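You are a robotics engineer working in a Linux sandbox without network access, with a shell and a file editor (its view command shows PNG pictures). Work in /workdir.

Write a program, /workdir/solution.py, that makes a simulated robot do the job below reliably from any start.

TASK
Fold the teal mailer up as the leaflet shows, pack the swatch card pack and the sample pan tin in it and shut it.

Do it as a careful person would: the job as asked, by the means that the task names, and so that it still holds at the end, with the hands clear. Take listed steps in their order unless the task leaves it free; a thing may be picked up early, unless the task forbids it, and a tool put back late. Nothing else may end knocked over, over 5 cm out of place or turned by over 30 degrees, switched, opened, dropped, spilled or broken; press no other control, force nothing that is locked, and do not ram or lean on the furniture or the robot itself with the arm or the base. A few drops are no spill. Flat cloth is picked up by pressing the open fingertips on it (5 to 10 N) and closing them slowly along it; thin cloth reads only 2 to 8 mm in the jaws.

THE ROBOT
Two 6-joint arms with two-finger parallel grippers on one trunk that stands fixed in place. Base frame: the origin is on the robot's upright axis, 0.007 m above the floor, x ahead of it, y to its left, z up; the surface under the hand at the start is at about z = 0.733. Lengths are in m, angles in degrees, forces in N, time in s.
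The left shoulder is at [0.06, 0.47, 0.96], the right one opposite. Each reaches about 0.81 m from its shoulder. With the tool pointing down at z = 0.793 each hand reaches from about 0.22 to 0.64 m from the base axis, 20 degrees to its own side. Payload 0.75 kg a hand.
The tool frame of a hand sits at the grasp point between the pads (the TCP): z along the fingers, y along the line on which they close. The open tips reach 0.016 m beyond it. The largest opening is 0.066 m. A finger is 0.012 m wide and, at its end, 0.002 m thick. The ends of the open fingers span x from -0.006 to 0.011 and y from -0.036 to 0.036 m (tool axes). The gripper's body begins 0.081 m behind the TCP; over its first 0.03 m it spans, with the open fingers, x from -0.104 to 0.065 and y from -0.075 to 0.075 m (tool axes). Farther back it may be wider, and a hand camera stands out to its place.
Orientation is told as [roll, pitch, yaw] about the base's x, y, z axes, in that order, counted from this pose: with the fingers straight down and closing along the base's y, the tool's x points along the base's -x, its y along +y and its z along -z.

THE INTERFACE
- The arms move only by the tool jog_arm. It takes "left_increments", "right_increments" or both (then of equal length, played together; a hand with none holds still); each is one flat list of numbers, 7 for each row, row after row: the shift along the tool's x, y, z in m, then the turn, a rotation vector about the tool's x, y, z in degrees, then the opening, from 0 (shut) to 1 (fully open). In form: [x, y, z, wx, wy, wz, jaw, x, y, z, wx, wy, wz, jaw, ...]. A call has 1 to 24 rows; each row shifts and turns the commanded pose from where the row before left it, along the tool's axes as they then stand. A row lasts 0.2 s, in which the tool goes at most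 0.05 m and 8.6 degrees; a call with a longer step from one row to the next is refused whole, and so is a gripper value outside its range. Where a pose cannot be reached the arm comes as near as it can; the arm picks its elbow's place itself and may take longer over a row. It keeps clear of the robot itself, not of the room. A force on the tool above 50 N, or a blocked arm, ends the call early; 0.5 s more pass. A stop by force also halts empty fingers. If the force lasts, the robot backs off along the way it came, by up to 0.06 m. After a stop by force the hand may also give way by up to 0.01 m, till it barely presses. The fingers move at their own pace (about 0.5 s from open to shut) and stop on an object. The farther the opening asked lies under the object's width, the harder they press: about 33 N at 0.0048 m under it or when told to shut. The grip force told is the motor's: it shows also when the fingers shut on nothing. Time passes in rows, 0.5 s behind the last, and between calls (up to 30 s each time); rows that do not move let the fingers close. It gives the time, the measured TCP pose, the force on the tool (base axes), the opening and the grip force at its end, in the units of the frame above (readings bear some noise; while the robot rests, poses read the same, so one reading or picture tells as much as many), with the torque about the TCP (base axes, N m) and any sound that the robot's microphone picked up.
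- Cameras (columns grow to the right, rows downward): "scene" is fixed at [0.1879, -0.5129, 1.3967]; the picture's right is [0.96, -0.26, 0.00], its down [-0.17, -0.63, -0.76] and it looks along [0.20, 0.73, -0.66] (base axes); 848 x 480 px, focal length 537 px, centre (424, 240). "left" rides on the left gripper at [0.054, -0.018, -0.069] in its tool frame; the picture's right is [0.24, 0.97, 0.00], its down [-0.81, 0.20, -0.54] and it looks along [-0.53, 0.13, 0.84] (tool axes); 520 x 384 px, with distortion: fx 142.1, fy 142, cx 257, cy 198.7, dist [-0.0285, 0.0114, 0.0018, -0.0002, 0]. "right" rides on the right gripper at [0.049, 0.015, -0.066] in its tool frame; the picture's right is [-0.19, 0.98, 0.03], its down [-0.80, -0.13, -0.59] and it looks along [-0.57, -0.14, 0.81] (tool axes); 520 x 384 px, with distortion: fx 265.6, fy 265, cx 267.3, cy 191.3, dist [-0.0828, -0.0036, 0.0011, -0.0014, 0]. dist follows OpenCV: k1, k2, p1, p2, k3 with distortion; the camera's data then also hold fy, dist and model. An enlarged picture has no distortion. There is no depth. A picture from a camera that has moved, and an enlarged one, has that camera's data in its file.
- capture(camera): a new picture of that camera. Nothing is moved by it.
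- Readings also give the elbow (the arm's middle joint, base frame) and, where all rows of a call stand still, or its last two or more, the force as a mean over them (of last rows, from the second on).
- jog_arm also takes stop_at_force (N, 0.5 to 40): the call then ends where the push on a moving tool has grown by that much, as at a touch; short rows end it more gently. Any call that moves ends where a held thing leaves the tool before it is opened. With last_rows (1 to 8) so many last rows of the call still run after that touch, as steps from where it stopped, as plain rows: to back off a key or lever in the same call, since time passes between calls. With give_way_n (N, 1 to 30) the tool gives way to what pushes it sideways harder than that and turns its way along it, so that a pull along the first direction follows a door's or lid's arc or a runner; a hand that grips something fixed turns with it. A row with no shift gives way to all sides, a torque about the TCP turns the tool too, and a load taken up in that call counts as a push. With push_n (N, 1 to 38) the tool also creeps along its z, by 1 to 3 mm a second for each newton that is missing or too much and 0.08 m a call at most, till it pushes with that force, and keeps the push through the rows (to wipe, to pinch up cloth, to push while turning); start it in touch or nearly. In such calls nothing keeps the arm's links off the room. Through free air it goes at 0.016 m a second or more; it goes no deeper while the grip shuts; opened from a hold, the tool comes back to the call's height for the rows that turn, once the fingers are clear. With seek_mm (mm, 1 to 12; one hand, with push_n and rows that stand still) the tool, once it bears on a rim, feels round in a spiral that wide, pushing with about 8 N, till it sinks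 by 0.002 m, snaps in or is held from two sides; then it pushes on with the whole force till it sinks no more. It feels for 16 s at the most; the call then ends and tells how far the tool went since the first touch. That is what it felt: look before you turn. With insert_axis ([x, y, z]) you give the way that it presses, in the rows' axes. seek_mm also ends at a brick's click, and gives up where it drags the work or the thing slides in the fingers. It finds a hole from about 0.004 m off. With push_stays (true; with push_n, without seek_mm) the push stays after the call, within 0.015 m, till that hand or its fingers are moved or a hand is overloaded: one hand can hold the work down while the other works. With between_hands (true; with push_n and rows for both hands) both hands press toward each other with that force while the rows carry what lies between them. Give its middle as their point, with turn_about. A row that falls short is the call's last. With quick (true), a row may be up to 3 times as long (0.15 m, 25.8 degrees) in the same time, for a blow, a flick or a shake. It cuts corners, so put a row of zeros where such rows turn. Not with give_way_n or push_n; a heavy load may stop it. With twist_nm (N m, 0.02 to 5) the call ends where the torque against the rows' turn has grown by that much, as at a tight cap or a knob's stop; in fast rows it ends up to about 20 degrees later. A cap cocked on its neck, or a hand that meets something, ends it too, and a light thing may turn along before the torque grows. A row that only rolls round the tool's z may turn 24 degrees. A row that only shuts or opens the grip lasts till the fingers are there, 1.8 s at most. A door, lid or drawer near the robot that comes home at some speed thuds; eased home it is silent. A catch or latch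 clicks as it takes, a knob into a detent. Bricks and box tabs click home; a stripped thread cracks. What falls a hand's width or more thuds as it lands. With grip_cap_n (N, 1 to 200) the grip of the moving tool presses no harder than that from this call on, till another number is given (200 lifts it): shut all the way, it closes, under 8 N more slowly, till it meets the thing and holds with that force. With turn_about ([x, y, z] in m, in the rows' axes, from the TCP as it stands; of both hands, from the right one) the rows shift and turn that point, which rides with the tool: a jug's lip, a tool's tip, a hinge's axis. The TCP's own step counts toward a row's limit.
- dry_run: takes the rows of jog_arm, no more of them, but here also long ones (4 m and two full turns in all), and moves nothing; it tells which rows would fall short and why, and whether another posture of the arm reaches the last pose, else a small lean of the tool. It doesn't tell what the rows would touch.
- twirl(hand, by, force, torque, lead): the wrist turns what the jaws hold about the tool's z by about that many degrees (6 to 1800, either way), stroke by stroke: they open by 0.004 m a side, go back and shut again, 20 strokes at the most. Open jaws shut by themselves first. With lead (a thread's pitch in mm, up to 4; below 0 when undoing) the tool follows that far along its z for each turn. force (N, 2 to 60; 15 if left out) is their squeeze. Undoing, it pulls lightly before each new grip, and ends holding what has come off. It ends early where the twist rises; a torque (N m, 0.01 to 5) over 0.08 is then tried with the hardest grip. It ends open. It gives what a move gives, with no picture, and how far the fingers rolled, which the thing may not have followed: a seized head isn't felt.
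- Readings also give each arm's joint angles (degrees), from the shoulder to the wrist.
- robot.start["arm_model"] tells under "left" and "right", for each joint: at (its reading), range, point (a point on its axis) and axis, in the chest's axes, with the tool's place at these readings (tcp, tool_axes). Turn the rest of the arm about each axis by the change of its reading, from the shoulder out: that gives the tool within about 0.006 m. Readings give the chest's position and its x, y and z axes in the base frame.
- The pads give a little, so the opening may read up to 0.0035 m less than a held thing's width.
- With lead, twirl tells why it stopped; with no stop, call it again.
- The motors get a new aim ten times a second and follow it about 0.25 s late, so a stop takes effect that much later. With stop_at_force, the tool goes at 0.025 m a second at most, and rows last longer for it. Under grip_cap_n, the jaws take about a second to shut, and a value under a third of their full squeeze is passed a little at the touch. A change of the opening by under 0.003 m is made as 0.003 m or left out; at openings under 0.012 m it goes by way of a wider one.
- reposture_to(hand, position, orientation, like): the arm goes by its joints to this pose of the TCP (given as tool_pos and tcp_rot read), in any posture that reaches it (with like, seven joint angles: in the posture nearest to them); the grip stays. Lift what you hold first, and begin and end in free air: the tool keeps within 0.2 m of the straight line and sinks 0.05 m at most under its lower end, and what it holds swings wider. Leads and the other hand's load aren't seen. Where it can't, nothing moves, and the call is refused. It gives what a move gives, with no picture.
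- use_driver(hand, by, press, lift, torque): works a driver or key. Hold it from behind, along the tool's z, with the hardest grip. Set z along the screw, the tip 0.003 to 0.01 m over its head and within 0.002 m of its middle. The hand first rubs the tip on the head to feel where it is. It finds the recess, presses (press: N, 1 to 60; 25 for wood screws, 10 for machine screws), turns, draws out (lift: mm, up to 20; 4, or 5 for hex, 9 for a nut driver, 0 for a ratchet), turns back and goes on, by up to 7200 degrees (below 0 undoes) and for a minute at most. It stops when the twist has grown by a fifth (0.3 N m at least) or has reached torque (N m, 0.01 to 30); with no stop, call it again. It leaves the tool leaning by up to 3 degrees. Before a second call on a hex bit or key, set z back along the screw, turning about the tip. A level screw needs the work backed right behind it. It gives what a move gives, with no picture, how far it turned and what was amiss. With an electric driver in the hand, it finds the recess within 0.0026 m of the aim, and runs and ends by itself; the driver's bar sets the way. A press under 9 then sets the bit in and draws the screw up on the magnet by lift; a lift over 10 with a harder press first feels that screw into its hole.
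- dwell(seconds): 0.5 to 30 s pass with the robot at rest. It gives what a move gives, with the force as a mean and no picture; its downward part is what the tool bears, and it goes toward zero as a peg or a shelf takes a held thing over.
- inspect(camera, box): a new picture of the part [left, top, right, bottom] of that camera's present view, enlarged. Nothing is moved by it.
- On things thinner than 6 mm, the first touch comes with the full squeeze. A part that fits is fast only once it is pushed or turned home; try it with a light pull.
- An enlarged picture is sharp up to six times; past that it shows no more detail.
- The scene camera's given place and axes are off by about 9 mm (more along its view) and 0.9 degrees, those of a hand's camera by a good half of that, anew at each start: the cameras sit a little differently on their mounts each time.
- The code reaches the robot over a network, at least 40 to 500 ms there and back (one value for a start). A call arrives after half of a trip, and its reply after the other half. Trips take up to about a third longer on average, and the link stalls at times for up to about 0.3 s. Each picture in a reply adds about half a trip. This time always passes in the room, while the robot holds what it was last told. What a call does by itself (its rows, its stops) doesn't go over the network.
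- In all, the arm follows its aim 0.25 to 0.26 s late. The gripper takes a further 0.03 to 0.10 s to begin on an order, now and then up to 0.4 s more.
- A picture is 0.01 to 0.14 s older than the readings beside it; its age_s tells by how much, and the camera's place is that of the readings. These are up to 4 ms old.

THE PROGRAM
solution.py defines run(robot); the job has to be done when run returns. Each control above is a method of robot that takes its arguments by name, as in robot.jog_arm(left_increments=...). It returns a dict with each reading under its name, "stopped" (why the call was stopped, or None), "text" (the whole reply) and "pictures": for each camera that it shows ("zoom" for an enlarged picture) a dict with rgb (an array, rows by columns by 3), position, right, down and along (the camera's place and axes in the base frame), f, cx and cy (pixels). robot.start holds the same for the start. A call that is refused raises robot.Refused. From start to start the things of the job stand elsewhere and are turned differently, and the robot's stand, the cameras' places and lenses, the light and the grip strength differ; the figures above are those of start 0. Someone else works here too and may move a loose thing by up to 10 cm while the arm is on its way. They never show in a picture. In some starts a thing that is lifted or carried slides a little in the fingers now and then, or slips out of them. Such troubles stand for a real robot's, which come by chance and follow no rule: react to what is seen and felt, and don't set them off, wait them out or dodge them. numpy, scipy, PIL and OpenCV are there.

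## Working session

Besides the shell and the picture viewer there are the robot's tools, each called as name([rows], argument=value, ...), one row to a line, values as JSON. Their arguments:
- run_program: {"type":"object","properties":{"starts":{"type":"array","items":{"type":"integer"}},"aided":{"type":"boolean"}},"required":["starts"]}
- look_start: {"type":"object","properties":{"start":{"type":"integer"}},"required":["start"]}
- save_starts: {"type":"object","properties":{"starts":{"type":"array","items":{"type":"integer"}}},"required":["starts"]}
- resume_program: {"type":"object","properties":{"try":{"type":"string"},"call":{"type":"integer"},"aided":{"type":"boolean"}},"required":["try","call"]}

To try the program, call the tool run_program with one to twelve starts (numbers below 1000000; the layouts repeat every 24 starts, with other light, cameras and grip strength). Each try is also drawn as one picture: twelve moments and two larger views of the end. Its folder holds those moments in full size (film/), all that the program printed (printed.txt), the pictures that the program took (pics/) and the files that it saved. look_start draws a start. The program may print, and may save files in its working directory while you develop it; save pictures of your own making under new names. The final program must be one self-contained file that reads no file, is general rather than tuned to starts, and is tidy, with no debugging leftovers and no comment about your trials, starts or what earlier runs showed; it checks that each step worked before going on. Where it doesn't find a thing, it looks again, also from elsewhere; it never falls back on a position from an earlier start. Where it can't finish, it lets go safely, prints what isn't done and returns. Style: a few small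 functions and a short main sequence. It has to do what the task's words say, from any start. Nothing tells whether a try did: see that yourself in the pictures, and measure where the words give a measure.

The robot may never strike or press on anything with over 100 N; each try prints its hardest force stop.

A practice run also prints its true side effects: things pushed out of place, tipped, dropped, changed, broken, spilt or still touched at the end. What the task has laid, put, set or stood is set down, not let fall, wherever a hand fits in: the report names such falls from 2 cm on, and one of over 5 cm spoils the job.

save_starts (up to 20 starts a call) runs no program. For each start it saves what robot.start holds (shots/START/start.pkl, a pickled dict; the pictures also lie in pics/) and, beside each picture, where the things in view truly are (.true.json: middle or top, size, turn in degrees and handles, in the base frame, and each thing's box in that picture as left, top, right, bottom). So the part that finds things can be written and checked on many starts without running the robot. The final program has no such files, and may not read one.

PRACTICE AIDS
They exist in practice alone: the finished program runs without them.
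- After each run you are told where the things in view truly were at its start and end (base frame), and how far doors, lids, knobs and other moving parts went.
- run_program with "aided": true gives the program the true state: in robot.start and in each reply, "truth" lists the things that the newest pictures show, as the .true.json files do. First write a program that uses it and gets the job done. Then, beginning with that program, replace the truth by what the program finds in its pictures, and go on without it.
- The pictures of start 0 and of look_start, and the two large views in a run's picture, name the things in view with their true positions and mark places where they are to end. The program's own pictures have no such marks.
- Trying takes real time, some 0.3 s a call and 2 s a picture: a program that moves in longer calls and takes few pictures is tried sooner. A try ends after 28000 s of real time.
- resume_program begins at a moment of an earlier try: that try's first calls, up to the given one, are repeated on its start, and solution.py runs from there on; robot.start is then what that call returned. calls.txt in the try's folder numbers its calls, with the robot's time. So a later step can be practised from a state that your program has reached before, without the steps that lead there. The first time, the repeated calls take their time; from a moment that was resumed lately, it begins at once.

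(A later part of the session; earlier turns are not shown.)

run_program(starts=[1,4,5,6,7,9,12,14,16,17,20,21], aided=true)

```text
start 1: the program ran to its end; ended at 2568 s after 840 calls; force stops 0; side effects: post box front is still touched; picture: runs/071_start1/film.png
truly, at the start (base frame, m): teal mailer middle [0.429, -0.034, 0.733], turned 112.0 degrees; swatch card pack middle [0.364, -0.287, 0.74], turned -146.0 degrees; teal mailer inside top [0.426, -0.036, 0.735], turned 112.0 degrees; sample pan tin middle [0.34, 0.25, 0.741], turned -175.0 degrees; teal mailer right inner wall middle [0.363, 0.129, 0.733], turned to -0.0 degrees (shut 90.0, open 0.0); teal mailer right wall top middle [0.375, 0.1, 0.733], turned to -0.0 degrees (shut 90.0, open 0.0); teal mailer right outer wall middle [0.387, 0.07, 0.733], turned to -0.0 degrees (shut 90.0, open 0.0); teal mailer right front ear middle [0.464, 0.09, 0.733], turned to -0.0 degrees (shut 90.0, open 0.0); teal mailer right back ear middle [0.318, 0.031, 0.733], turned to 0.0 degrees (shut 90.0, open 0.0); teal mailer front wall middle [0.504, -0.004, 0.733], turned to 0.0 degrees (shut 90.0, open 0.0); teal mailer left lid wing middle [0.316, -0.181, 0.733], turned to 0.0 degrees (shut 90.0, open 0.0); teal mailer right lid wing middle [0.246, -0.008, 0.733], turned to 0.0 degrees (shut 90.0, open 0.0); teal mailer back wall middle [0.354, -0.065, 0.733], turned to -0.0 degrees (shut 90.0, open 0.0); teal mailer lid middle [0.281, -0.094, 0.733], turned to -0.0 degrees (shut 90.0, open 0.0); teal mailer left back ear middle [0.394, -0.159, 0.733], turned to 0.0 degrees (shut 90.0, open 0.0); teal mailer tuck flap middle [0.212, -0.122, 0.733], turned to -0.0 degrees (shut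 90.0, open 0.0)
truly, at the end (base frame, m): teal mailer middle [0.392, -0.002, 0.734], turned -89.0 degrees; swatch card pack middle [0.3, -0.289, 0.74], turned -165.0 degrees; teal mailer inside top [0.396, -0.002, 0.735], turned -89.0 degrees; sample pan tin middle [0.351, 0.394, 0.741], turned 136.0 degrees; teal mailer front wall middle [0.34, -0.003, 0.762], turned to 89.0 degrees (shut 90.0, open 0.0); teal mailer right front ear middle [0.364, -0.082, 0.762], turned to 89.4 degrees (shut 90.0, open 0.0); teal mailer right wall top middle [0.393, -0.082, 0.792], turned to 93.5 degrees (shut 90.0, open 0.0); teal mailer right inner wall middle [0.394, -0.078, 0.763], turned to 85.7 degrees (shut 90.0, open 0.0); teal mailer right outer wall middle [0.394, -0.085, 0.763], turned to 89.5 degrees (shut 90.0, open 0.0); teal mailer back wall middle [0.444, -0.001, 0.764], turned to 88.5 degrees (shut 90.0, open 0.0); teal mailer left front ear middle [0.361, 0.081, 0.762], turned to 82.3 degrees (shut 90.0, open 0.0); teal mailer lid middle [0.446, -0.001, 0.842], turned to -0.2 degrees (shut 90.0, open 0.0); teal mailer right lid wing middle [0.447, -0.094, 0.843], turned to 0.2 degrees (shut 90.0, open 0.0); teal mailer left back ear middle [0.42, 0.083, 0.762], turned to 79.9 degrees (shut 90.0, open 0.0); teal mailer tuck flap middle [0.447, -0.001, 0.917], turned to -0.0 degrees (shut 90.0, open 0.0); teal mailer left outer wall middle [0.39, 0.11, 0.74], turned to 11.1 degrees (shut 90.0, open 0.0)
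truly, parts that move: teal mailer right inner wall turns from 90 (shut) to 0 (open) degrees: -0 at the start, -0 to 109.6 on the way, 85.7 at the end; teal mailer right wall top turns from 90 (shut) to 0 (open) degrees: -0 at the start, -0 to 98.1 on the way, 93.5 at the end; teal mailer right outer wall turns from 90 (shut) to 0 (open) degrees: -0 at the start, -0.2 to 90.7 on the way, 89.5 at the end; teal mailer right front ear turns from 90 (shut) to 0 (open) degrees: -0 at the start, -26.5 to 147.8 on the way, 89.4 at the end; teal mailer right back ear turns from 90 (shut) to 0 (open) degrees: 0 at the start, -22.9 to 141.5 on the way, 89.4 at the end; teal mailer front wall turns from 90 (shut) to 0 (open) degrees: 0 at the start, 0 to 145.6 on the way, 89 at the end; teal mailer left lid wing turns from 90 (shut) to 0 (open) degrees: 0 at the start, 0 to 0.1 on the way, 0.1 at the end; teal mailer right lid wing turns from 90 (shut) to 0 (open) degrees: 0 at the start, 0 to 0.3 on the way, 0.2 at the end

start 4: the program ran to its end; ended at 3103 s after 1046 calls; force stops 0; side effects: post box front is still touched; picture: runs/071_start4/film.png
truly, at the start (base frame, m): teal mailer middle [0.317, -0.022, 0.744], turned -102.0 degrees; swatch card pack middle [0.321, -0.299, 0.751], turned 167.0 degrees; teal mailer inside top [0.32, -0.023, 0.746], turned -102.0 degrees; sample pan tin middle [0.419, 0.239, 0.753], turned 152.0 degrees; teal mailer right back ear middle [0.373, -0.138, 0.744], turned to 0.0 degrees (shut 90.0, open 0.0); teal mailer right lid wing middle [0.454, -0.146, 0.744], turned to 0.0 degrees (shut 90.0, open 0.0); teal mailer right wall top middle [0.287, -0.164, 0.744], turned to -0.0 degrees (shut 90.0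, open 0.0); teal mailer right outer wall middle [0.294, -0.132, 0.744], turned to -0.0 degrees (shut 90.0, open 0.0); teal mailer right inner wall middle [0.281, -0.195, 0.744], turned to -0.0 degrees (shut 90.0, open 0.0); teal mailer back wall middle [0.395, -0.039, 0.744], turned to -0.0 degrees (shut 90.0, open 0.0); teal mailer left wall top middle [0.346, 0.12, 0.744], turned to -0.0 degrees (shut 90.0, open 0.0); teal mailer left outer wall middle [0.339, 0.088, 0.744], turned to -0.0 degrees (shut 90.0, open 0.0); teal mailer left inner wall middle [0.352, 0.151, 0.744], turned to -0.0 degrees (shut 90.0, open 0.0); teal mailer lid middle [0.473, -0.054, 0.744], turned to -0.0 degrees (shut 90.0, open 0.0); teal mailer left front ear middle [0.26, 0.094, 0.744], turned to -0.0 degrees (shut 90.0, open 0.0); teal mailer left back ear middle [0.415, 0.062, 0.744], turned to 0.0 degrees (shut 90.0, open 0.0)
truly, at the end (base frame, m): teal mailer middle [0.391, -0.013, 0.746], turned -89.0 degrees; swatch card pack middle [0.302, -0.3, 0.751], turned -149.0 degrees; teal mailer inside top [0.395, -0.013, 0.747], turned -89.0 degrees; sample pan tin middle [0.47, 0.32, 0.753], turned -91.0 degrees; teal mailer front wall middle [0.339, -0.014, 0.773], turned to 88.8 degrees (shut 90.0, open 0.0); teal mailer right front ear middle [0.362, -0.094, 0.773], turned to 89.4 degrees (shut 90.0, open 0.0); teal mailer right wall top middle [0.391, -0.094, 0.804], turned to 89.3 degrees (shut 90.0, open 0.0); teal mailer right inner wall middle [0.392, -0.09, 0.775], turned to 90.0 degrees (shut 90.0, open 0.0); teal mailer right outer wall middle [0.392, -0.097, 0.775], turned to 89.5 degrees (shut 90.0, open 0.0); teal mailer right back ear middle [0.421, -0.093,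 0.774], turned to 89.4 degrees (shut 90.0, open 0.0); teal mailer back wall middle [0.442, -0.013, 0.776], turned to 89.7 degrees (shut 90.0, open 0.0); teal mailer left front ear middle [0.36, 0.068, 0.773], turned to 85.9 degrees (shut 90.0, open 0.0); teal mailer lid middle [0.442, -0.013, 0.855], turned to -0.7 degrees (shut 90.0, open 0.0); teal mailer left lid wing middle [0.441, 0.08, 0.855], turned to 0.0 degrees (shut 90.0, open 0.0); teal mailer right lid wing middle [0.443, -0.106, 0.855], turned to 0.4 degrees (shut 90.0, open 0.0); teal mailer left inner wall middle [0.389, 0.08, 0.808], turned to 77.3 degrees (shut 90.0, open 0.0)
truly, parts that move: teal mailer right back ear turns from 90 (shut) to 0 (open) degrees: 0 at the start, -18.2 to 139.9 on the way, 89.4 at the end; teal mailer right lid wing turns from 90 (shut) to 0 (open) degrees: 0 at the start, 0 to 0.7 on the way, 0.4 at the end; teal mailer right wall top turns from 90 (shut) to 0 (open) degrees: -0 at the start, -0 to 97.2 on the way, 89.3 at the end; teal mailer right outer wall turns from 90 (shut) to 0 (open) degrees: -0 at the start, -0.2 to 90.5 on the way, 89.5 at the end; teal mailer right inner wall turns from 90 (shut) to 0 (open) degrees: -0 at the start, -0 to 111 on the way, 90 at the end; teal mailer back wall turns from 90 (shut) to 0 (open) degrees: -0 at the start, -0 to 89.7 on the way, 89.7 at the end; teal mailer left wall top turns from 90 (shut) to 0 (open) degrees: -0 at the start, -4.6 to 72.2 on the way, 30.4 at the end; teal mailer left outer wall turns from 90 (shut) to 0 (open) degrees: -0 at the start, -0.1 to 90.5 on the way, 52 at the end

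start 5: the program ran to its end; ended at 2962 s after 939 calls; force stops 0; side effects: post box front is still touched; picture: runs/071_start5/film.png
truly, at the start (base frame, m): teal mailer middle [0.418, 0.159, 0.744], turned -21.0 degrees; swatch card pack middle [0.398, -0.148, 0.751], turned -90.0 degrees; teal mailer inside top [0.419, 0.163, 0.745], turned -21.0 degrees; sample pan tin middle [0.311, 0.341, 0.751], turned 154.0 degrees; teal mailer left front ear middle [0.294, 0.123, 0.744], turned to -0.0 degrees (shut 90.0, open 0.0); teal mailer front wall middle [0.389, 0.084, 0.744], turned to 0.0 degrees (shut 90.0, open 0.0); teal mailer left outer wall middle [0.313, 0.2, 0.744], turned to -0.0 degrees (shut 90.0, open 0.0); teal mailer right front ear middle [0.485, 0.048, 0.744], turned to -0.0 degrees (shut 90.0, open 0.0); teal mailer left wall top middle [0.283, 0.212, 0.744], turned to -0.0 degrees (shut 90.0, open 0.0); teal mailer left inner wall middle [0.254, 0.223, 0.744], turned to -0.0 degrees (shut 90.0, open 0.0); teal mailer left lid wing middle [0.389, 0.342, 0.744], turned to 0.0 degrees (shut 90.0, open 0.0); teal mailer lid middle [0.476, 0.308, 0.744], turned to -0.0 degrees (shut 90.0, open 0.0); teal mailer left back ear middle [0.351, 0.27, 0.744], turned to 0.0 degrees (shut 90.0, open 0.0); teal mailer tuck flap middle [0.503, 0.378, 0.744], turned to -0.0 degrees (shut 90.0, open 0.0); teal mailer back wall middle [0.447, 0.234, 0.744], turned to -0.0 degrees (shut 90.0, open 0.0); teal mailer right outer wall middle [0.523, 0.118, 0.744], turned to -0.0 degrees (shut 90.0, open 0.0)
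truly, at the end (base frame, m): teal mailer middle [0.389, -0.008, 0.744], turned -91.0 degrees; swatch card pack middle [0.457, -0.22, 0.751], turned -91.0 degrees; teal mailer inside top [0.393, -0.008, 0.745], turned -91.0 degrees; sample pan tin middle [0.307, 0.366, 0.751], turned 149.0 degrees; teal mailer front wall middle [0.336, -0.007, 0.772], turned to 86.4 degrees (shut 90.0, open 0.0); teal mailer left front ear middle [0.36, 0.075, 0.773], turned to 83.5 degrees (shut 90.0, open 0.0); teal mailer left back ear middle [0.423, 0.075, 0.773], turned to 81.2 degrees (shut 90.0, open 0.0); teal mailer left outer wall middle [0.392, 0.105, 0.744], turned to 0.1 degrees (shut 90.0, open 0.0); teal mailer back wall middle [0.444, -0.009, 0.773], turned to 84.0 degrees (shut 90.0, open 0.0); teal mailer right front ear middle [0.357, -0.088, 0.773], turned to 88.7 degrees (shut 90.0, open 0.0); teal mailer right lid wing middle [0.45, -0.102, 0.851], turned to 0.5 degrees (shut 90.0, open 0.0); teal mailer left wall top middle [0.392, 0.137, 0.744], turned to -0.1 degrees (shut 90.0, open 0.0); teal mailer lid middle [0.452, -0.009, 0.851], turned to -0.3 degrees (shut 90.0, open 0.0); teal mailer right inner wall middle [0.387, -0.1, 0.806], turned to 73.7 degrees (shut 90.0, open 0.0); teal mailer left lid wing middle [0.454, 0.084, 0.851], turned to 0.0 degrees (shut 90.0, open 0.0); teal mailer right back ear middle [0.42, -0.09, 0.773], turned to 86.1 degrees (shut 90.0, open 0.0)
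truly, parts that move: teal mailer left front ear turns from 90 (shut) to 0 (open) degrees: -0 at the start, -21.5 to 140.6 on the way, 83.5 at the end; teal mailer front wall turns from 90 (shut) to 0 (open) degrees: 0 at the start, 0 to 144.4 on the way, 86.4 at the end; teal mailer left outer wall turns from 90 (shut) to 0 (open) degrees: -0 at the start, -0 to 0.9 on the way, 0.1 at the end; teal mailer right front ear turns from 90 (shut) to 0 (open) degrees: -0 at the start, -22.1 to 148.3 on the way, 88.7 at the end; teal mailer left wall top turns from 90 (shut) to 0 (open) degrees: -0 at the start, -0.1 to -0 on the way, -0.1 at the end; teal mailer left inner wall turns from 90 (shut) to 0 (open) degrees: -0 at the start, -0.1 to -0 on the way, -0.1 at the end; teal mailer left lid wing turns from 90 (shut) to 0 (open) degrees: 0 at the start, 0 to 0 on the way, 0 at the end; teal mailer lid turns from 90 (shut) to 0 (open) degrees: -0 at the start, -0.3 to 0.3 on the way, -0.3 at the end

start 6: the program ran to its end; ended at 2154 s after 707 calls; force stops 4, the hardest at 50 N; side effects: post box front is still touched; post box left side is still touched; post box left inner is still touched; picture: runs/071_start6/film.png
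truly, at the start (base frame, m): teal mailer middle [0.421, 0.002, 0.74], turned -146.0 degrees; swatch card pack middle [0.386, -0.286, 0.747], turned 35.0 degrees; teal mailer inside top [0.423, -0.001, 0.742], turned -146.0 degrees; sample pan tin middle [0.584, 0.253, 0.748], turned 148.0 degrees; teal mailer right back ear middle [0.379, -0.121, 0.74], turned to 0.0 degrees (shut 90.0, open 0.0); teal mailer right lid wing middle [0.432, -0.183, 0.74], turned to 0.0 degrees (shut 90.0, open 0.0); teal mailer right wall top middle [0.3, -0.078, 0.74], turned to -0.0 degrees (shut 90.0, open 0.0); teal mailer right outer wall middle [0.327, -0.06, 0.74], turned to -0.0 degrees (shut 90.0, open 0.0); teal mailer right inner wall middle [0.274, -0.096, 0.74], turned to -0.0 degrees (shut 90.0, open 0.0); teal mailer lid middle [0.509, -0.131, 0.74], turned to -0.0 degrees (shut 90.0, open 0.0); teal mailer back wall middle [0.466, -0.065, 0.74], turned to -0.0 degrees (shut 90.0, open 0.0); teal mailer front wall middle [0.376, 0.069, 0.74], turned to 0.0 degrees (shut 90.0, open 0.0); teal mailer tuck flap middle [0.551, -0.193, 0.74], turned to -0.0 degrees (shut 90.0, open 0.0); teal mailer right front ear middle [0.292, 0.011, 0.74], turned to -0.0 degrees (shut 90.0, open 0.0); teal mailer left front ear middle [0.462, 0.125, 0.74], turned to -0.0 degrees (shut 90.0, open 0.0); teal mailer left lid wing middle [0.587, -0.079, 0.74], turned to 0.0 degrees (shut 90.0, open 0.0)
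truly, at the end (base frame, m): teal mailer middle [0.395, -0.022, 0.742], turned -93.0 degrees; swatch card pack middle [0.465, -0.296, 0.747], turned 135.0 degrees; teal mailer inside top [0.399, -0.022, 0.744], turned -93.0 degrees; sample pan tin middle [0.584, 0.253, 0.748], turned 148.0 degrees; teal mailer left outer wall middle [0.399, 0.061, 0.771], turned to 90.4 degrees (shut 90.0, open 0.0); teal mailer left inner wall middle [0.398, 0.055, 0.775], turned to 120.0 degrees (shut 90.0, open 0.0); teal mailer left front ear middle [0.369, 0.06, 0.769], turned to 89.9 degrees (shut 90.0, open 0.0); teal mailer left wall top middle [0.398, 0.058, 0.802], turned to 59.5 degrees (shut 90.0, open 0.0); teal mailer front wall middle [0.342, -0.018, 0.769], turned to 88.2 degrees (shut 90.0, open 0.0); teal mailer right front ear middle [0.359, -0.1, 0.769], turned to 89.4 degrees (shut 90.0, open 0.0); teal mailer right wall top middle [0.388, -0.102, 0.8], turned to 91.8 degrees (shut 90.0, open 0.0); teal mailer right inner wall middle [0.389, -0.098, 0.772], turned to 87.5 degrees (shut 90.0, open 0.0); teal mailer right outer wall middle [0.389, -0.105, 0.771], turned to 89.5 degrees (shut 90.0, open 0.0); teal mailer left lid wing middle [0.449, 0.068, 0.852], turned to 0.3 degrees (shut 90.0, open 0.0); teal mailer back wall middle [0.445, -0.025, 0.773], turned to 89.8 degrees (shut 90.0, open 0.0); teal mailer lid middle [0.444, -0.025, 0.852], turned to -0.4 degrees (shut 90.0, open 0.0)
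truly, parts that move: teal mailer right back ear turns from 90 (shut) to 0 (open) degrees: 0 at the start, -23.3 to 141.1 on the way, 89.4 at the end; teal mailer right lid wing turns from 90 (shut) to 0 (open) degrees: 0 at the start, 0 to 0 on the way, 0 at the end; teal mailer right wall top turns from 90 (shut) to 0 (open) degrees: -0 at the start, -0 to 95.6 on the way, 91.8 at the end; teal mailer right outer wall turns from 90 (shut) to 0 (open) degrees: -0 at the start, -0.4 to 90.6 on the way, 89.5 at the end; teal mailer right inner wall turns from 90 (shut) to 0 (open) degrees: -0 at the start, -0 to 109.3 on the way, 87.5 at the end; teal mailer lid turns from 90 (shut) to 0 (open) degrees: -0 at the start, -0.4 to 0.6 on the way, -0.4 at the end; teal mailer back wall turns from 90 (shut) to 0 (open) degrees: -0 at the start, -0 to 89.8 on the way, 89.8 at the end; teal mailer front wall turns from 90 (shut) to 0 (open) degrees: 0 at the start, 0 to 145.1 on the way, 88.2 at the end

start 7: the program ran to its end; ended at 2312 s after 700 calls; force stops 0; side effects: none; picture: runs/071_start7/film.png
truly, at the start (base frame, m): teal mailer middle [0.362, 0.011, 0.744], turned -96.0 degrees; swatch card pack middle [0.258, -0.29, 0.751], turned 25.0 degrees; teal mailer inside top [0.366, 0.011, 0.746], turned -96.0 degrees; sample pan tin middle [0.347, 0.31, 0.752], turned -67.0 degrees; teal mailer left inner wall middle [0.381, 0.187, 0.744], turned to -0.0 degrees (shut 90.0, open 0.0); teal mailer left wall top middle [0.378, 0.155, 0.744], turned to -0.0 degrees (shut 90.0, open 0.0); teal mailer left outer wall middle [0.374, 0.123, 0.744], turned to -0.0 degrees (shut 90.0, open 0.0); teal mailer left front ear middle [0.294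, 0.121, 0.744], turned to -0.0 degrees (shut 90.0, open 0.0); teal mailer left back ear middle [0.452, 0.105, 0.744], turned to 0.0 degrees (shut 90.0, open 0.0); teal mailer right inner wall middle [0.343, -0.164, 0.744], turned to -0.0 degrees (shut 90.0, open 0.0); teal mailer right wall top middle [0.346, -0.133, 0.744], turned to -0.0 degrees (shut 90.0, open 0.0); teal mailer right outer wall middle [0.35, -0.101, 0.744], turned to -0.0 degrees (shut 90.0, open 0.0); teal mailer right front ear middle [0.272, -0.082, 0.744], turned to -0.0 degrees (shut 90.0, open 0.0); teal mailer front wall middle [0.282, 0.02, 0.744], turned to 0.0 degrees (shut 90.0, open 0.0); teal mailer left lid wing middle [0.531, 0.087, 0.744], turned to 0.0 degrees (shut 90.0, open 0.0); teal mailer back wall middle [0.442, 0.003, 0.744], turned to -0.0 degrees (shut 90.0, open 0.0)
truly, at the end (base frame, m): teal mailer middle [0.365, 0.004, 0.744], turned -88.0 degrees; teal mailer inside top [0.369, 0.004, 0.746], turned -88.0 degrees; sample pan tin middle [0.369, -0.019, 0.755], turned -178.0 degrees; teal mailer left wall top middle [0.363, 0.084, 0.802], turned to 93.8 degrees (shut 90.0, open 0.0); teal mailer right wall top middle [0.368, -0.076, 0.802], turned to 91.1 degrees (shut 90.0, open 0.0); teal mailer left outer wall middle [0.362, 0.087, 0.773], turned to 89.5 degrees (shut 90.0, open 0.0); teal mailer left inner wall middle [0.363, 0.08, 0.774], turned to 85.5 degrees (shut 90.0, open 0.0); teal mailer left lid wing middle [0.364, 0.076, 0.779], turned to 88.9 degrees (shut 90.0, open 0.0); teal mailer right front ear middle [0.338, -0.077, 0.772], turned to 89.4 degrees (shut 90.0, open 0.0); teal mailer right outer wall middle [0.368, -0.08, 0.773], turned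 to 89.5 degrees (shut 90.0, open 0.0); teal mailer right inner wall middle [0.367, -0.072, 0.774], turned to 88.2 degrees (shut 90.0, open 0.0); teal mailer right lid wing middle [0.368, -0.068, 0.779], turned to 88.9 degrees (shut 90.0, open 0.0)
truly, parts that move: teal mailer left inner wall turns from 90 (shut) to 0 (open) degrees: -0 at the start, -0.2 to 109.3 on the way, 85.5 at the end; teal mailer left wall top turns from 90 (shut) to 0 (open) degrees: -0 at the start, -1.5 to 96.8 on the way, 93.8 at the end; teal mailer left outer wall turns from 90 (shut) to 0 (open) degrees: -0 at the start, -0.1 to 90.5 on the way, 89.5 at the end; teal mailer left front ear turns from 90 (shut) to 0 (open) degrees: -0 at the start, -22.6 to 140.2 on the way, 89.4 at the end; teal mailer left back ear turns from 90 (shut) to 0 (open) degrees: 0 at the start, -21.5 to 136.8 on the way, 89.4 at the end; teal mailer right inner wall turns from 90 (shut) to 0 (open) degrees: -0 at the start, -0 to 109.1 on the way, 88.2 at the end; teal mailer right wall top turns from 90 (shut) to 0 (open) degrees: -0 at the start, -0 to 98.2 on the way, 91.1 at the end; teal mailer right outer wall turns from 90 (shut) to 0 (open) degrees: -0 at the start, -0.3 to 90.6 on the way, 89.5 at the end

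start 9: the program ran to its end; ended at 2330 s after 753 calls; force stops 0; side effects: none; picture: runs/071_start9/film.png
truly, at the start (base frame, m): teal mailer middle [0.313, 0.028, 0.74], turned -107.0 degrees; swatch card pack middle [0.209, -0.367, 0.747], turned 87.0 degrees; teal mailer inside top [0.317, 0.027, 0.742], turned -107.0 degrees; sample pan tin middle [0.442, 0.247, 0.749], turned -177.0 degrees; teal mailer left outer wall middle [0.345, 0.136, 0.74], turned to -0.0 degrees (shut 90.0, open 0.0); teal mailer left wall top middle [0.354, 0.167, 0.74], turned to -0.0 degrees (shut 90.0, open 0.0); teal mailer left back ear middle [0.418, 0.103, 0.74], turned to 0.0 degrees (shut 90.0, open 0.0); teal mailer left front ear middle [0.267, 0.149, 0.74], turned to -0.0 degrees (shut 90.0, open 0.0); teal mailer right inner wall middle [0.262, -0.141, 0.74], turned to -0.0 degrees (shut 90.0, open 0.0); teal mailer right wall top middle [0.271, -0.111, 0.74], turned to -0.0 degrees (shut 90.0, open 0.0); teal mailer right back ear middle [0.359, -0.093, 0.74], turned to 0.0 degrees (shut 90.0, open 0.0); teal mailer left inner wall middle [0.364, 0.197, 0.74], turned to -0.0 degrees (shut 90.0, open 0.0); teal mailer right outer wall middle [0.28, -0.08, 0.74], turned to -0.0 degrees (shut 90.0, open 0.0); teal mailer back wall middle [0.39, 0.005, 0.74], turned to -0.0 degrees (shut 90.0, open 0.0); teal mailer front wall middle [0.236, 0.051, 0.74], turned to 0.0 degrees (shut 90.0, open 0.0); teal mailer right lid wing middle [0.439, -0.107, 0.74], turned to 0.0 degrees (shut 90.0, open 0.0)
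truly, at the end (base frame, m): teal mailer middle [0.388, 0.0, 0.74], turned -90.0 degrees; swatch card pack middle [0.209, -0.367, 0.747], turned 87.0 degrees; teal mailer inside top [0.392, 0.0, 0.742], turned -90.0 degrees; sample pan tin middle [0.399, -0.041, 0.752], turned 9.0 degrees; teal mailer right front ear middle [0.359, -0.08, 0.768], turned to 89.4 degrees (shut 90.0, open 0.0); teal mailer right outer wall middle [0.388, -0.083, 0.77], turned to 89.5 degrees (shut 90.0, open 0.0); teal mailer right wall top middle [0.388, -0.08, 0.799], turned to 89.2 degrees (shut 90.0, open 0.0); teal mailer right inner wall middle [0.388, -0.076, 0.77], turned to 90.1 degrees (shut 90.0, open 0.0); teal mailer right lid wing middle [0.441, -0.092, 0.849], turned to 0.6 degrees (shut 90.0, open 0.0); teal mailer left lid wing middle [0.44, 0.094, 0.849], turned to 0.0 degrees (shut 90.0, open 0.0); teal mailer front wall middle [0.336, 0.0, 0.769], turned to 89.3 degrees (shut 90.0, open 0.0); teal mailer left wall top middle [0.388, 0.081, 0.798], turned to 94.0 degrees (shut 90.0, open 0.0); teal mailer left front ear middle [0.358, 0.08, 0.768], turned to 89.4 degrees (shut 90.0, open 0.0); teal mailer left outer wall middle [0.388, 0.084, 0.77], turned to 89.5 degrees (shut 90.0, open 0.0); teal mailer left inner wall middle [0.388, 0.077, 0.77], turned to 85.3 degrees (shut 90.0, open 0.0); teal mailer tuck flap middle [0.441, 0.001, 0.924], turned to -0.0 degrees (shut 90.0, open 0.0)
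truly, parts that move: teal mailer left outer wall turns from 90 (shut) to 0 (open) degrees: -0 at the start, -0.1 to 90.5 on the way, 89.5 at the end; teal mailer left wall top turns from 90 (shut) to 0 (open) degrees: -0 at the start, -0 to 98.9 on the way, 94 at the end; teal mailer left back ear turns from 90 (shut) to 0 (open) degrees: 0 at the start, -15 to 137.2 on the way, 89.4 at the end; teal mailer left front ear turns from 90 (shut) to 0 (open) degrees: -0 at the start, -14.9 to 152.1 on the way, 89.4 at the end; teal mailer right inner wall turns from 90 (shut) to 0 (open) degrees: -0 at the start, -0 to 110.5 on the way, 90.1 at the end; teal mailer right wall top turns from 90 (shut) to 0 (open) degrees: -0 at the start, -0 to 98.4 on the way, 89.2 at the end; teal mailer right back ear turns from 90 (shut) to 0 (open) degrees: 0 at the start, -13.6 to 141.7 on the way, 89.4 at the end; teal mailer left inner wall turns from 90 (shut) to 0 (open) degrees: -0 at the start, -0.1 to 110.3 on the way, 85.3 at the end

start 12: the program ran to its end; ended at 2411 s after 735 calls; force stops 0; side effects: none; picture: runs/071_start12/film.png
truly, at the start (base frame, m): teal mailer middle [0.404, -0.061, 0.743], turned -32.0 degrees; swatch card pack middle [0.39, -0.317, 0.749], turned 164.0 degrees; teal mailer inside top [0.406, -0.057, 0.744], turned -32.0 degrees; sample pan tin middle [0.368, 0.288, 0.75], turned -149.0 degrees; teal mailer left lid wing middle [0.41, 0.124, 0.743], turned to 0.0 degrees (shut 90.0, open 0.0); teal mailer left back ear middle [0.359, 0.06, 0.743], turned to 0.0 degrees (shut 90.0, open 0.0); teal mailer lid middle [0.489, 0.074, 0.743], turned to -0.0 degrees (shut 90.0, open 0.0); teal mailer tuck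 flap middle [0.529, 0.138, 0.743], turned to -0.0 degrees (shut 90.0, open 0.0); teal mailer back wall middle [0.447, 0.007, 0.743], turned to -0.0 degrees (shut 90.0, open 0.0); teal mailer left outer wall middle [0.309, -0.001, 0.743], turned to -0.0 degrees (shut 90.0, open 0.0); teal mailer left wall top middle [0.281, 0.016, 0.743], turned to -0.0 degrees (shut 90.0, open 0.0); teal mailer left inner wall middle [0.255, 0.033, 0.743], turned to -0.0 degrees (shut 90.0, open 0.0); teal mailer right lid wing middle [0.568, 0.025, 0.743], turned to 0.0 degrees (shut 90.0, open 0.0); teal mailer front wall middle [0.361, -0.129, 0.743], turned to 0.0 degrees (shut 90.0, open 0.0); teal mailer right front ear middle [0.449, -0.182, 0.743], turned to -0.0 degrees (shut 90.0, open 0.0); teal mailer right back ear middle [0.533, -0.048, 0.743], turned to 0.0 degrees (shut 90.0, open 0.0)
truly, at the end (base frame, m): teal mailer middle [0.385, -0.009, 0.743], turned -87.0 degrees; swatch card pack middle [0.386, 0.031, 0.752], turned 4.0 degrees; teal mailer inside top [0.389, -0.008, 0.744], turned -87.0 degrees; sample pan tin middle [0.396, -0.03, 0.753], turned 2.0 degrees; teal mailer right wall top middle [0.389, -0.089, 0.801], turned to 93.3 degrees (shut 90.0, open 0.0); teal mailer left wall top middle [0.381, 0.071, 0.801], turned to 89.6 degrees (shut 90.0, open 0.0); teal mailer right front ear middle [0.36, -0.09, 0.771], turned to 89.4 degrees (shut 90.0, open 0.0); teal mailer right outer wall middle [0.389, -0.092, 0.772], turned to 89.5 degrees (shut 90.0, open 0.0); teal mailer right inner wall middle [0.389, -0.085, 0.772], turned to 86.0 degrees (shut 90.0, open 0.0); teal mailer right lid wing middle [0.39, -0.081, 0.777], turned to 89.7 degrees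 (shut 90.0, open 0.0); teal mailer left outer wall middle [0.381, 0.075, 0.772], turned to 89.5 degrees (shut 90.0, open 0.0); teal mailer left inner wall middle [0.382, 0.068, 0.773], turned to 89.7 degrees (shut 90.0, open 0.0); teal mailer left lid wing middle [0.383, 0.064, 0.777], turned to 89.4 degrees (shut 90.0, open 0.0)
truly, parts that move: teal mailer left lid wing turns from 90 (shut) to 0 (open) degrees: 0 at the start, 0 to 149.7 on the way, 89.4 at the end; teal mailer left back ear turns from 90 (shut) to 0 (open) degrees: 0 at the start, -16 to 138.4 on the way, 89.4 at the end; teal mailer lid turns from 90 (shut) to 0 (open) degrees: -0 at the start, -2.7 to 91.5 on the way, 91.5 at the end; teal mailer tuck flap turns from 90 (shut) to 0 (open) degrees: -0 at the start, -0 to 125.4 on the way, 88 at the end; teal mailer back wall turns from 90 (shut) to 0 (open) degrees: -0 at the start, -0.1 to 91.3 on the way, 91.2 at the end; teal mailer left outer wall turns from 90 (shut) to 0 (open) degrees: -0 at the start, -0.1 to 90.5 on the way, 89.5 at the end; teal mailer left wall top turns from 90 (shut) to 0 (open) degrees: -0 at the start, -0 to 98.5 on the way, 89.6 at the end; teal mailer left inner wall turns from 90 (shut) to 0 (open) degrees: -0 at the start, -0.1 to 110.6 on the way, 89.7 at the end

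start 14: the program ran to its end; ended at 2317 s after 749 calls; force stops 0; side effects: none; picture: runs/071_start14/film.png
truly, at the start (base frame, m): teal mailer middle [0.343, 0.018, 0.745], turned -103.0 degrees; swatch card pack middle [0.311, -0.278, 0.752], turned 29.0 degrees; teal mailer inside top [0.347, 0.017, 0.747], turned -103.0 degrees; sample pan tin middle [0.331, 0.344, 0.753], turned -103.0 degrees; teal mailer right outer wall middle [0.317, -0.092, 0.745], turned to -0.0 degrees (shut 90.0, open 0.0); teal mailer right wall top middle [0.31, -0.123, 0.745], turned to -0.0 degrees (shut 90.0, open 0.0); teal mailer right inner wall middle [0.303, -0.154, 0.745], turned to -0.0 degrees (shut 90.0, open 0.0); teal mailer right back ear middle [0.397, -0.099, 0.745], turned to 0.0 degrees (shut 90.0, open 0.0); teal mailer right front ear middle [0.243, -0.064, 0.745], turned to -0.0 degrees (shut 90.0, open 0.0); teal mailer back wall middle [0.421, 0.0, 0.745], turned to -0.0 degrees (shut 90.0, open 0.0); teal mailer right lid wing middle [0.477, -0.109, 0.745], turned to 0.0 degrees (shut 90.0, open 0.0); teal mailer front wall middle [0.265, 0.036, 0.745], turned to 0.0 degrees (shut 90.0, open 0.0); teal mailer lid middle [0.498, -0.018, 0.745], turned to -0.0 degrees (shut 90.0, open 0.0); teal mailer left front ear middle [0.289, 0.136, 0.745], turned to -0.0 degrees (shut 90.0, open 0.0); teal mailer left outer wall middle [0.368, 0.128, 0.745], turned to -0.0 degrees (shut 90.0, open 0.0); teal mailer left wall top middle [0.375, 0.159, 0.745], turned to -0.0 degrees (shut 90.0, open 0.0)
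truly, at the end (base frame, m): teal mailer middle [0.382, 0.01, 0.745], turned -87.0 degrees; swatch card pack middle [0.388, 0.048, 0.755], turned 179.0 degrees; teal mailer inside top [0.386, 0.01, 0.747], turned -87.0 degrees; sample pan tin middle [0.392, -0.013, 0.756], turned -178.0 degrees; teal mailer left wall top middle [0.377, 0.09, 0.803], turned to 90.4 degrees (shut 90.0, open 0.0); teal mailer left outer wall middle [0.377, 0.093, 0.774], turned to 89.5 degrees (shut 90.0, open 0.0); teal mailer left lid wing middle [0.379, 0.082, 0.78], turned to 89.5 degrees (shut 90.0, open 0.0); teal mailer right wall top middle [0.387, -0.07, 0.803], turned to 89.4 degrees (shut 90.0, open 0.0); teal mailer right front ear middle [0.357, -0.072, 0.773], turned to 89.4 degrees (shut 90.0, open 0.0); teal mailer right outer wall middle [0.387, -0.073, 0.774], turned to 89.5 degrees (shut 90.0, open 0.0); teal mailer right inner wall middle [0.386, -0.066, 0.775], turned to 89.9 degrees (shut 90.0, open 0.0); teal mailer right lid wing middle [0.387, -0.062, 0.78], turned to 89.2 degrees (shut 90.0, open 0.0); teal mailer lid middle [0.382, 0.01, 0.801], turned to 91.4 degrees (shut 90.0, open 0.0)
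truly, parts that move: teal mailer right outer wall turns from 90 (shut) to 0 (open) degrees: -0 at the start, -0.2 to 90.8 on the way, 89.5 at the end; teal mailer right wall top turns from 90 (shut) to 0 (open) degrees: -0 at the start, -0 to 97.3 on the way, 89.4 at the end; teal mailer right inner wall turns from 90 (shut) to 0 (open) degrees: -0 at the start, -0 to 110.8 on the way, 89.9 at the end; teal mailer right back ear turns from 90 (shut) to 0 (open) degrees: 0 at the start, -15.4 to 138.8 on the way, 89.4 at the end; teal mailer right front ear turns from 90 (shut) to 0 (open) degrees: -0 at the start, -16.1 to 151.3 on the way, 89.4 at the end; teal mailer back wall turns from 90 (shut) to 0 (open) degrees: -0 at the start, -0.6 to 91.3 on the way, 91.1 at the end; teal mailer right lid wing turns from 90 (shut) to 0 (open) degrees: 0 at the start, 0 to 149.3 on the way, 89.2 at the end; teal mailer front wall turns from 90 (shut) to 0 (open) degrees: 0 at the start, 0 to 142.1 on the way, 89.3 at the end

start 16: the program ran to its end; ended at 2808 s after 904 calls; force stops 0; side effects: post box front is still touched; picture: runs/071_start16/film.png
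truly, at the start (base frame, m): teal mailer middle [0.315, 0.061, 0.736], turned -80.0 degrees; swatch card pack middle [0.42, -0.205, 0.742], turned 81.0 degrees; teal mailer inside top [0.319, 0.062, 0.737], turned -80.0 degrees; sample pan tin middle [0.36, 0.409, 0.744], turned 168.0 degrees; teal mailer right wall top middle [0.339, -0.081, 0.736], turned to -0.0 degrees (shut 90.0, open 0.0); teal mailer right outer wall middle [0.334, -0.05, 0.736], turned to -0.0 degrees (shut 90.0, open 0.0); teal mailer right inner wall middle [0.345, -0.112, 0.736], turned to -0.0 degrees (shut 90.0, open 0.0); teal mailer right back ear middle [0.41, -0.026, 0.736], turned to 0.0 degrees (shut 90.0, open 0.0); teal mailer right front ear middle [0.254, -0.053, 0.736], turned to -0.0 degrees (shut 90.0, open 0.0); teal mailer right lid wing middle [0.488, -0.003, 0.736], turned to 0.0 degrees (shut 90.0, open 0.0); teal mailer back wall middle [0.394, 0.075, 0.736], turned to -0.0 degrees (shut 90.0, open 0.0); teal mailer front wall middle [0.236, 0.048, 0.736], turned to 0.0 degrees (shut 90.0, open 0.0); teal mailer left inner wall middle [0.285, 0.235, 0.736], turned to -0.0 degrees (shut 90.0, open 0.0); teal mailer left wall top middle [0.29, 0.204, 0.736], turned to -0.0 degrees (shut 90.0, open 0.0); teal mailer left back ear middle [0.375, 0.176, 0.736], turned to 0.0 degrees (shut 90.0, open 0.0); teal mailer left outer wall middle [0.296, 0.172, 0.736], turned to -0.0 degrees (shut 90.0, open 0.0)
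truly, at the end (base frame, m): teal mailer middle [0.392, 0.002, 0.736], turned -92.0 degrees; swatch card pack middle [0.464, -0.208, 0.742], turned -89.0 degrees; teal mailer inside top [0.396, 0.002, 0.737], turned -92.0 degrees; sample pan tin middle [0.36, 0.409, 0.744], turned 168.0 degrees; teal mailer front wall middle [0.339, 0.003, 0.764], turned to 86.5 degrees (shut 90.0, open 0.0); teal mailer left front ear middle [0.363, 0.085, 0.765], turned to 83.7 degrees (shut 90.0, open 0.0); teal mailer left back ear middle [0.427, 0.084, 0.766], turned to 81.0 degrees (shut 90.0, open 0.0); teal mailer left outer wall middle [0.395, 0.114, 0.736], turned to 0.0 degrees (shut 90.0, open 0.0); teal mailer back wall middle [0.447, 0.0, 0.765], turned to 82.2 degrees (shut 90.0, open 0.0); teal mailer right front ear middle [0.359, -0.077, 0.765], turned to 89.4 degrees (shut 90.0, open 0.0); teal mailer left wall top middle [0.396, 0.147, 0.736], turned to -0.1 degrees (shut 90.0, open 0.0); teal mailer right lid wing middle [0.456, -0.093, 0.843], turned to -1.0 degrees (shut 90.0, open 0.0); teal mailer lid middle [0.458, 0.0, 0.843], turned to -0.2 degrees (shut 90.0, open 0.0); teal mailer right inner wall middle [0.389, -0.09, 0.797], turned to 69.1 degrees (shut 90.0, open 0.0); teal mailer left lid wing middle [0.461, 0.093, 0.843], turned to 0.0 degrees (shut 90.0, open 0.0); teal mailer right back ear middle [0.422, -0.081, 0.766], turned to 84.9 degrees (shut 90.0, open 0.0)
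truly, parts that move: teal mailer right wall top turns from 90 (shut) to 0 (open) degrees: -0 at the start, -0.1 to 72.1 on the way, 40.7 at the end; teal mailer right outer wall turns from 90 (shut) to 0 (open) degrees: -0 at the start, -0.7 to 90.6 on the way, 51.8 at the end; teal mailer right inner wall turns from 90 (shut) to 0 (open) degrees: -0 at the start, -0 to 115.9 on the way, 69.1 at the end; teal mailer right back ear turns from 90 (shut) to 0 (open) degrees: 0 at the start, -21.7 to 142.1 on the way, 84.9 at the end; teal mailer right front ear turns from 90 (shut) to 0 (open) degrees: -0 at the start, -21.9 to 149.9 on the way, 89.4 at the end; teal mailer right lid wing turns from 90 (shut) to 0 (open) degrees: 0 at the start, -1.4 to 0.8 on the way, -1 at the end; teal mailer back wall turns from 90 (shut) to 0 (open) degrees: -0 at the start, -0 to 85.5 on the way, 82.2 at the end; teal mailer front wall turns from 90 (shut) to 0 (open) degrees: 0 at the start, 0 to 144.3 on the way, 86.5 at the end

start 17: the program ran to its end; ended at 2572 s after 842 calls; force stops 2, the hardest at 50 N; side effects: post box front is still touched; post box left side is still touched; post box left inner is still touched; picture: runs/071_start17/film.png
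truly, at the start (base frame, m): teal mailer middle [0.454, -0.091, 0.738], turned -4.0 degrees; swatch card pack middle [0.304, -0.348, 0.745], turned 139.0 degrees; teal mailer inside top [0.454, -0.087, 0.74], turned -4.0 degrees; sample pan tin middle [0.338, 0.183, 0.745], turned -141.0 degrees; teal mailer left front ear middle [0.346, -0.162, 0.738], turned to -0.0 degrees (shut 90.0, open 0.0); teal mailer front wall middle [0.448, -0.171, 0.738], turned to 0.0 degrees (shut 90.0, open 0.0); teal mailer left lid wing middle [0.372, 0.075, 0.738], turned to 0.0 degrees (shut 90.0, open 0.0); teal mailer left back ear middle [0.357, -0.005, 0.738], turned to 0.0 degrees (shut 90.0, open 0.0); teal mailer left outer wall middle [0.341, -0.083, 0.738], turned to -0.0 degrees (shut 90.0, open 0.0); teal mailer left wall top middle [0.309, -0.08, 0.738], turned to -0.0 degrees (shut 90.0, open 0.0); teal mailer left inner wall middle [0.278, -0.078, 0.738], turned to -0.0 degrees (shut 90.0, open 0.0); teal mailer lid middle [0.465, 0.068, 0.738], turned to -0.0 degrees (shut 90.0, open 0.0); teal mailer right front ear middle [0.55, -0.177, 0.738], turned to -0.0 degrees (shut 90.0, open 0.0); teal mailer back wall middle [0.459, -0.01, 0.738], turned to -0.0 degrees (shut 90.0, open 0.0); teal mailer tuck flap middle [0.47, 0.143, 0.738], turned to -0.0 degrees (shut 90.0, open 0.0); teal mailer right outer wall middle [0.566, -0.099, 0.738], turned to -0.0 degrees (shut 90.0, open 0.0)
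truly, at the end (base frame, m): teal mailer middle [0.394, 0.002, 0.74], turned -91.0 degrees; swatch card pack middle [0.304, -0.348, 0.745], turned 139.0 degrees; teal mailer inside top [0.398, 0.002, 0.742], turned -91.0 degrees; sample pan tin middle [0.472, 0.316, 0.745], turned -90.0 degrees; teal mailer left inner wall middle [0.394, 0.079, 0.773], turned to 119.5 degrees (shut 90.0, open 0.0); teal mailer left front ear middle [0.364, 0.082, 0.767], turned to 90.0 degrees (shut 90.0, open 0.0); teal mailer left wall top middle [0.393, 0.082, 0.8], turned to 60.0 degrees (shut 90.0, open 0.0); teal mailer left back ear middle [0.423, 0.081, 0.769], turned to 90.0 degrees (shut 90.0, open 0.0); teal mailer front wall middle [0.34, 0.003, 0.767], turned to 88.0 degrees (shut 90.0, open 0.0); teal mailer right front ear middle [0.361, -0.078, 0.767], turned to 89.4 degrees (shut 90.0, open 0.0); teal mailer right wall top middle [0.39, -0.078, 0.798], turned to 93.7 degrees (shut 90.0, open 0.0); teal mailer right inner wall middle [0.391, -0.074, 0.77], turned to 85.6 degrees (shut 90.0, open 0.0); teal mailer right outer wall middle [0.391, -0.082, 0.769], turned to 89.5 degrees (shut 90.0, open 0.0); teal mailer left lid wing middle [0.443, 0.094, 0.85], turned to 0.0 degrees (shut 90.0, open 0.0); teal mailer back wall middle [0.444, 0.001, 0.771], turned to 90.0 degrees (shut 90.0, open 0.0); teal mailer lid middle [0.441, 0.001, 0.85], turned to 0.1 degrees (shut 90.0, open 0.0)
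truly, parts that move: teal mailer left front ear turns from 90 (shut) to 0 (open) degrees: -0 at the start, -22.7 to 137.8 on the way, 90 at the end; teal mailer front wall turns from 90 (shut) to 0 (open) degrees: 0 at the start, 0 to 145.1 on the way, 88 at the end; teal mailer left lid wing turns from 90 (shut) to 0 (open) degrees: 0 at the start, 0 to 0 on the way, 0 at the end; teal mailer left back ear turns from 90 (shut) to 0 (open) degrees: 0 at the start, -21.3 to 136.3 on the way, 90 at the end; teal mailer left outer wall turns from 90 (shut) to 0 (open) degrees: -0 at the start, -0.1 to 90.6 on the way, 90.4 at the end; teal mailer left wall top turns from 90 (shut) to 0 (open) degrees: -0 at the start, -0.1 to 60.8 on the way, 60 at the end; teal mailer left inner wall turns from 90 (shut) to 0 (open) degrees: -0 at the start, -0.1 to 131.5 on the way, 119.5 at the end; teal mailer lid turns from 90 (shut) to 0 (open) degrees: -0 at the start, -0.5 to 0.9 on the way, 0.1 at the end

start 20: the program ran to its end; ended at 2337 s after 766 calls; force stops 0; side effects: none; picture: runs/071_start20/film.png
truly, at the start (base frame, m): teal mailer middle [0.377, 0.059, 0.745], turned -113.0 degrees; swatch card pack middle [0.409, -0.2, 0.752], turned -25.0 degrees; teal mailer inside top [0.381, 0.058, 0.746], turned -113.0 degrees; sample pan tin middle [0.305, 0.296, 0.752], turned -145.0 degrees; teal mailer left front ear middle [0.344, 0.184, 0.745], turned to -0.0 degrees (shut 90.0, open 0.0); teal mailer left outer wall middle [0.421, 0.163, 0.745], turned to -0.0 degrees (shut 90.0, open 0.0); teal mailer left wall top middle [0.434, 0.193, 0.745], turned to -0.0 degrees (shut 90.0, open 0.0); teal mailer left inner wall middle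 [0.446, 0.221, 0.745], turned to -0.0 degrees (shut 90.0, open 0.0); teal mailer front wall middle [0.303, 0.091, 0.745], turned to 0.0 degrees (shut 90.0, open 0.0); teal mailer right inner wall middle [0.308, -0.103, 0.745], turned to -0.0 degrees (shut 90.0, open 0.0); teal mailer right wall top middle [0.32, -0.074, 0.745], turned to -0.0 degrees (shut 90.0, open 0.0); teal mailer left back ear middle [0.49, 0.122, 0.745], turned to 0.0 degrees (shut 90.0, open 0.0); teal mailer right outer wall middle [0.333, -0.044, 0.745], turned to -0.0 degrees (shut 90.0, open 0.0); teal mailer right back ear middle [0.41, -0.066, 0.745], turned to 0.0 degrees (shut 90.0, open 0.0); teal mailer right front ear middle [0.264, -0.004, 0.745], turned to -0.0 degrees (shut 90.0, open 0.0); teal mailer back wall middle [0.451, 0.028, 0.745], turned to -0.0 degrees (shut 90.0, open 0.0)
truly, at the end (base frame, m): teal mailer middle [0.378, 0.006, 0.745], turned -87.0 degrees; swatch card pack middle [0.387, 0.045, 0.755], turned -6.0 degrees; teal mailer inside top [0.382, 0.006, 0.746], turned -87.0 degrees; sample pan tin middle [0.387, -0.017, 0.755], turned 2.0 degrees; teal mailer left wall top middle [0.374, 0.086, 0.802], turned to 94.0 degrees (shut 90.0, open 0.0); teal mailer right wall top middle [0.382, -0.074, 0.803], turned to 89.5 degrees (shut 90.0, open 0.0); teal mailer left outer wall middle [0.374, 0.089, 0.774], turned to 89.5 degrees (shut 90.0, open 0.0); teal mailer left inner wall middle [0.374, 0.082, 0.774], turned to 85.3 degrees (shut 90.0, open 0.0); teal mailer right outer wall middle [0.382, -0.078, 0.774], turned to 89.5 degrees (shut 90.0, open 0.0); teal mailer right inner wall middle [0.382, -0.07, 0.775], turned to 89.8 degrees (shut 90.0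, open 0.0); teal mailer right lid wing middle [0.383, -0.066, 0.779], turned to 88.9 degrees (shut 90.0, open 0.0)
truly, parts that move: teal mailer left front ear turns from 90 (shut) to 0 (open) degrees: -0 at the start, -16.8 to 141.5 on the way, 89.4 at the end; teal mailer left outer wall turns from 90 (shut) to 0 (open) degrees: -0 at the start, -0.1 to 90.4 on the way, 89.5 at the end; teal mailer left wall top turns from 90 (shut) to 0 (open) degrees: -0 at the start, -0 to 98.3 on the way, 94 at the end; teal mailer left inner wall turns from 90 (shut) to 0 (open) degrees: -0 at the start, -0.1 to 109.8 on the way, 85.3 at the end; teal mailer front wall turns from 90 (shut) to 0 (open) degrees: 0 at the start, 0 to 142.5 on the way, 89.3 at the end; teal mailer right inner wall turns from 90 (shut) to 0 (open) degrees: -0 at the start, -0 to 110.4 on the way, 89.8 at the end; teal mailer right wall top turns from 90 (shut) to 0 (open) degrees: -0 at the start, -0 to 93.6 on the way, 89.5 at the end; teal mailer left back ear turns from 90 (shut) to 0 (open) degrees: 0 at the start, -17 to 137.3 on the way, 89.4 at the end

start 21: the program ran to its end; ended at 2742 s after 858 calls; force stops 0; side effects: none; picture: runs/071_start21/film.png
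truly, at the start (base frame, m): teal mailer middle [0.358, -0.025, 0.736], turned -93.0 degrees; swatch card pack middle [0.292, -0.304, 0.743], turned -6.0 degrees; teal mailer inside top [0.362, -0.025, 0.738], turned -93.0 degrees; sample pan tin middle [0.502, 0.189, 0.744], turned -78.0 degrees; teal mailer right inner wall middle [0.348, -0.201, 0.736], turned to -0.0 degrees (shut 90.0, open 0.0); teal mailer right wall top middle [0.35, -0.17, 0.736], turned to -0.0 degrees (shut 90.0, open 0.0); teal mailer right outer wall middle [0.352, -0.137, 0.736], turned to -0.0 degrees (shut 90.0, open 0.0); teal mailer right back ear middle [0.431, -0.132, 0.736], turned to 0.0 degrees (shut 90.0, open 0.0); teal mailer right front ear middle [0.273, -0.123, 0.736], turned to -0.0 degrees (shut 90.0, open 0.0); teal mailer left wall top middle [0.367, 0.12, 0.736], turned to -0.0 degrees (shut 90.0, open 0.0); teal mailer left outer wall middle [0.365, 0.087, 0.736], turned to -0.0 degrees (shut 90.0, open 0.0); teal mailer left inner wall middle [0.369, 0.151, 0.736], turned to -0.0 degrees (shut 90.0, open 0.0); teal mailer left front ear middle [0.285, 0.082, 0.736], turned to -0.0 degrees (shut 90.0, open 0.0); teal mailer right lid wing middle [0.512, -0.127, 0.736], turned to 0.0 degrees (shut 90.0, open 0.0); teal mailer left back ear middle [0.443, 0.073, 0.736], turned to 0.0 degrees (shut 90.0, open 0.0); teal mailer back wall middle [0.439, -0.03, 0.736], turned to 0.0 degrees (shut 90.0, open 0.0)
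truly, at the end (base frame, m): teal mailer middle [0.384, -0.009, 0.736], turned -88.0 degrees; swatch card pack middle [0.392, 0.03, 0.746], turned 174.0 degrees; teal mailer inside top [0.388, -0.009, 0.738], turned -88.0 degrees; sample pan tin middle [0.392, -0.031, 0.747], turned 2.0 degrees; teal mailer right wall top middle [0.386, -0.089, 0.794], turned to 93.6 degrees (shut 90.0, open 0.0); teal mailer right front ear middle [0.357, -0.09, 0.764], turned to 89.4 degrees (shut 90.0, open 0.0); teal mailer right outer wall middle [0.386, -0.092, 0.766], turned to 89.5 degrees (shut 90.0, open 0.0); teal mailer left wall top middle [0.382, 0.072, 0.795], turned to 86.2 degrees (shut 90.0, open 0.0); teal mailer right inner wall middle [0.386, -0.085, 0.766], turned to 85.6 degrees (shut 90.0, open 0.0); teal mailer right lid wing middle [0.387, -0.081, 0.771], turned to 89.2 degrees (shut 90.0, open 0.0); teal mailer left outer wall middle [0.382, 0.075, 0.766], turned to 89.5 degrees (shut 90.0, open 0.0); teal mailer left lid wing middle [0.383, 0.063, 0.771], turned to 90.0 degrees (shut 90.0, open 0.0)
truly, parts that move: teal mailer right inner wall turns from 90 (shut) to 0 (open) degrees: -0 at the start, -0 to 110 on the way, 85.6 at the end; teal mailer right wall top turns from 90 (shut) to 0 (open) degrees: -0 at the start, -0 to 97.5 on the way, 93.6 at the end; teal mailer right outer wall turns from 90 (shut) to 0 (open) degrees: -0 at the start, -1.4 to 90.7 on the way, 89.5 at the end; teal mailer right back ear turns from 90 (shut) to 0 (open) degrees: 0 at the start, -21.4 to 140.9 on the way, 89.4 at the end; teal mailer right front ear turns from 90 (shut) to 0 (open) degrees: -0 at the start, -22.2 to 149.8 on the way, 89.4 at the end;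 teal mailer left wall top turns from 90 (shut) to 0 (open) degrees: -0 at the start, -1.6 to 86.4 on the way, 86.2 at the end; teal mailer left outer wall turns from 90 (shut) to 0 (open) degrees: -0 at the start, -0 to 90.5 on the way, 89.5 at the end; teal mailer left inner wall turns from 90 (shut) to 0 (open) degrees: -0 at the start, -0.1 to 111.6 on the way, 93 at the end
```

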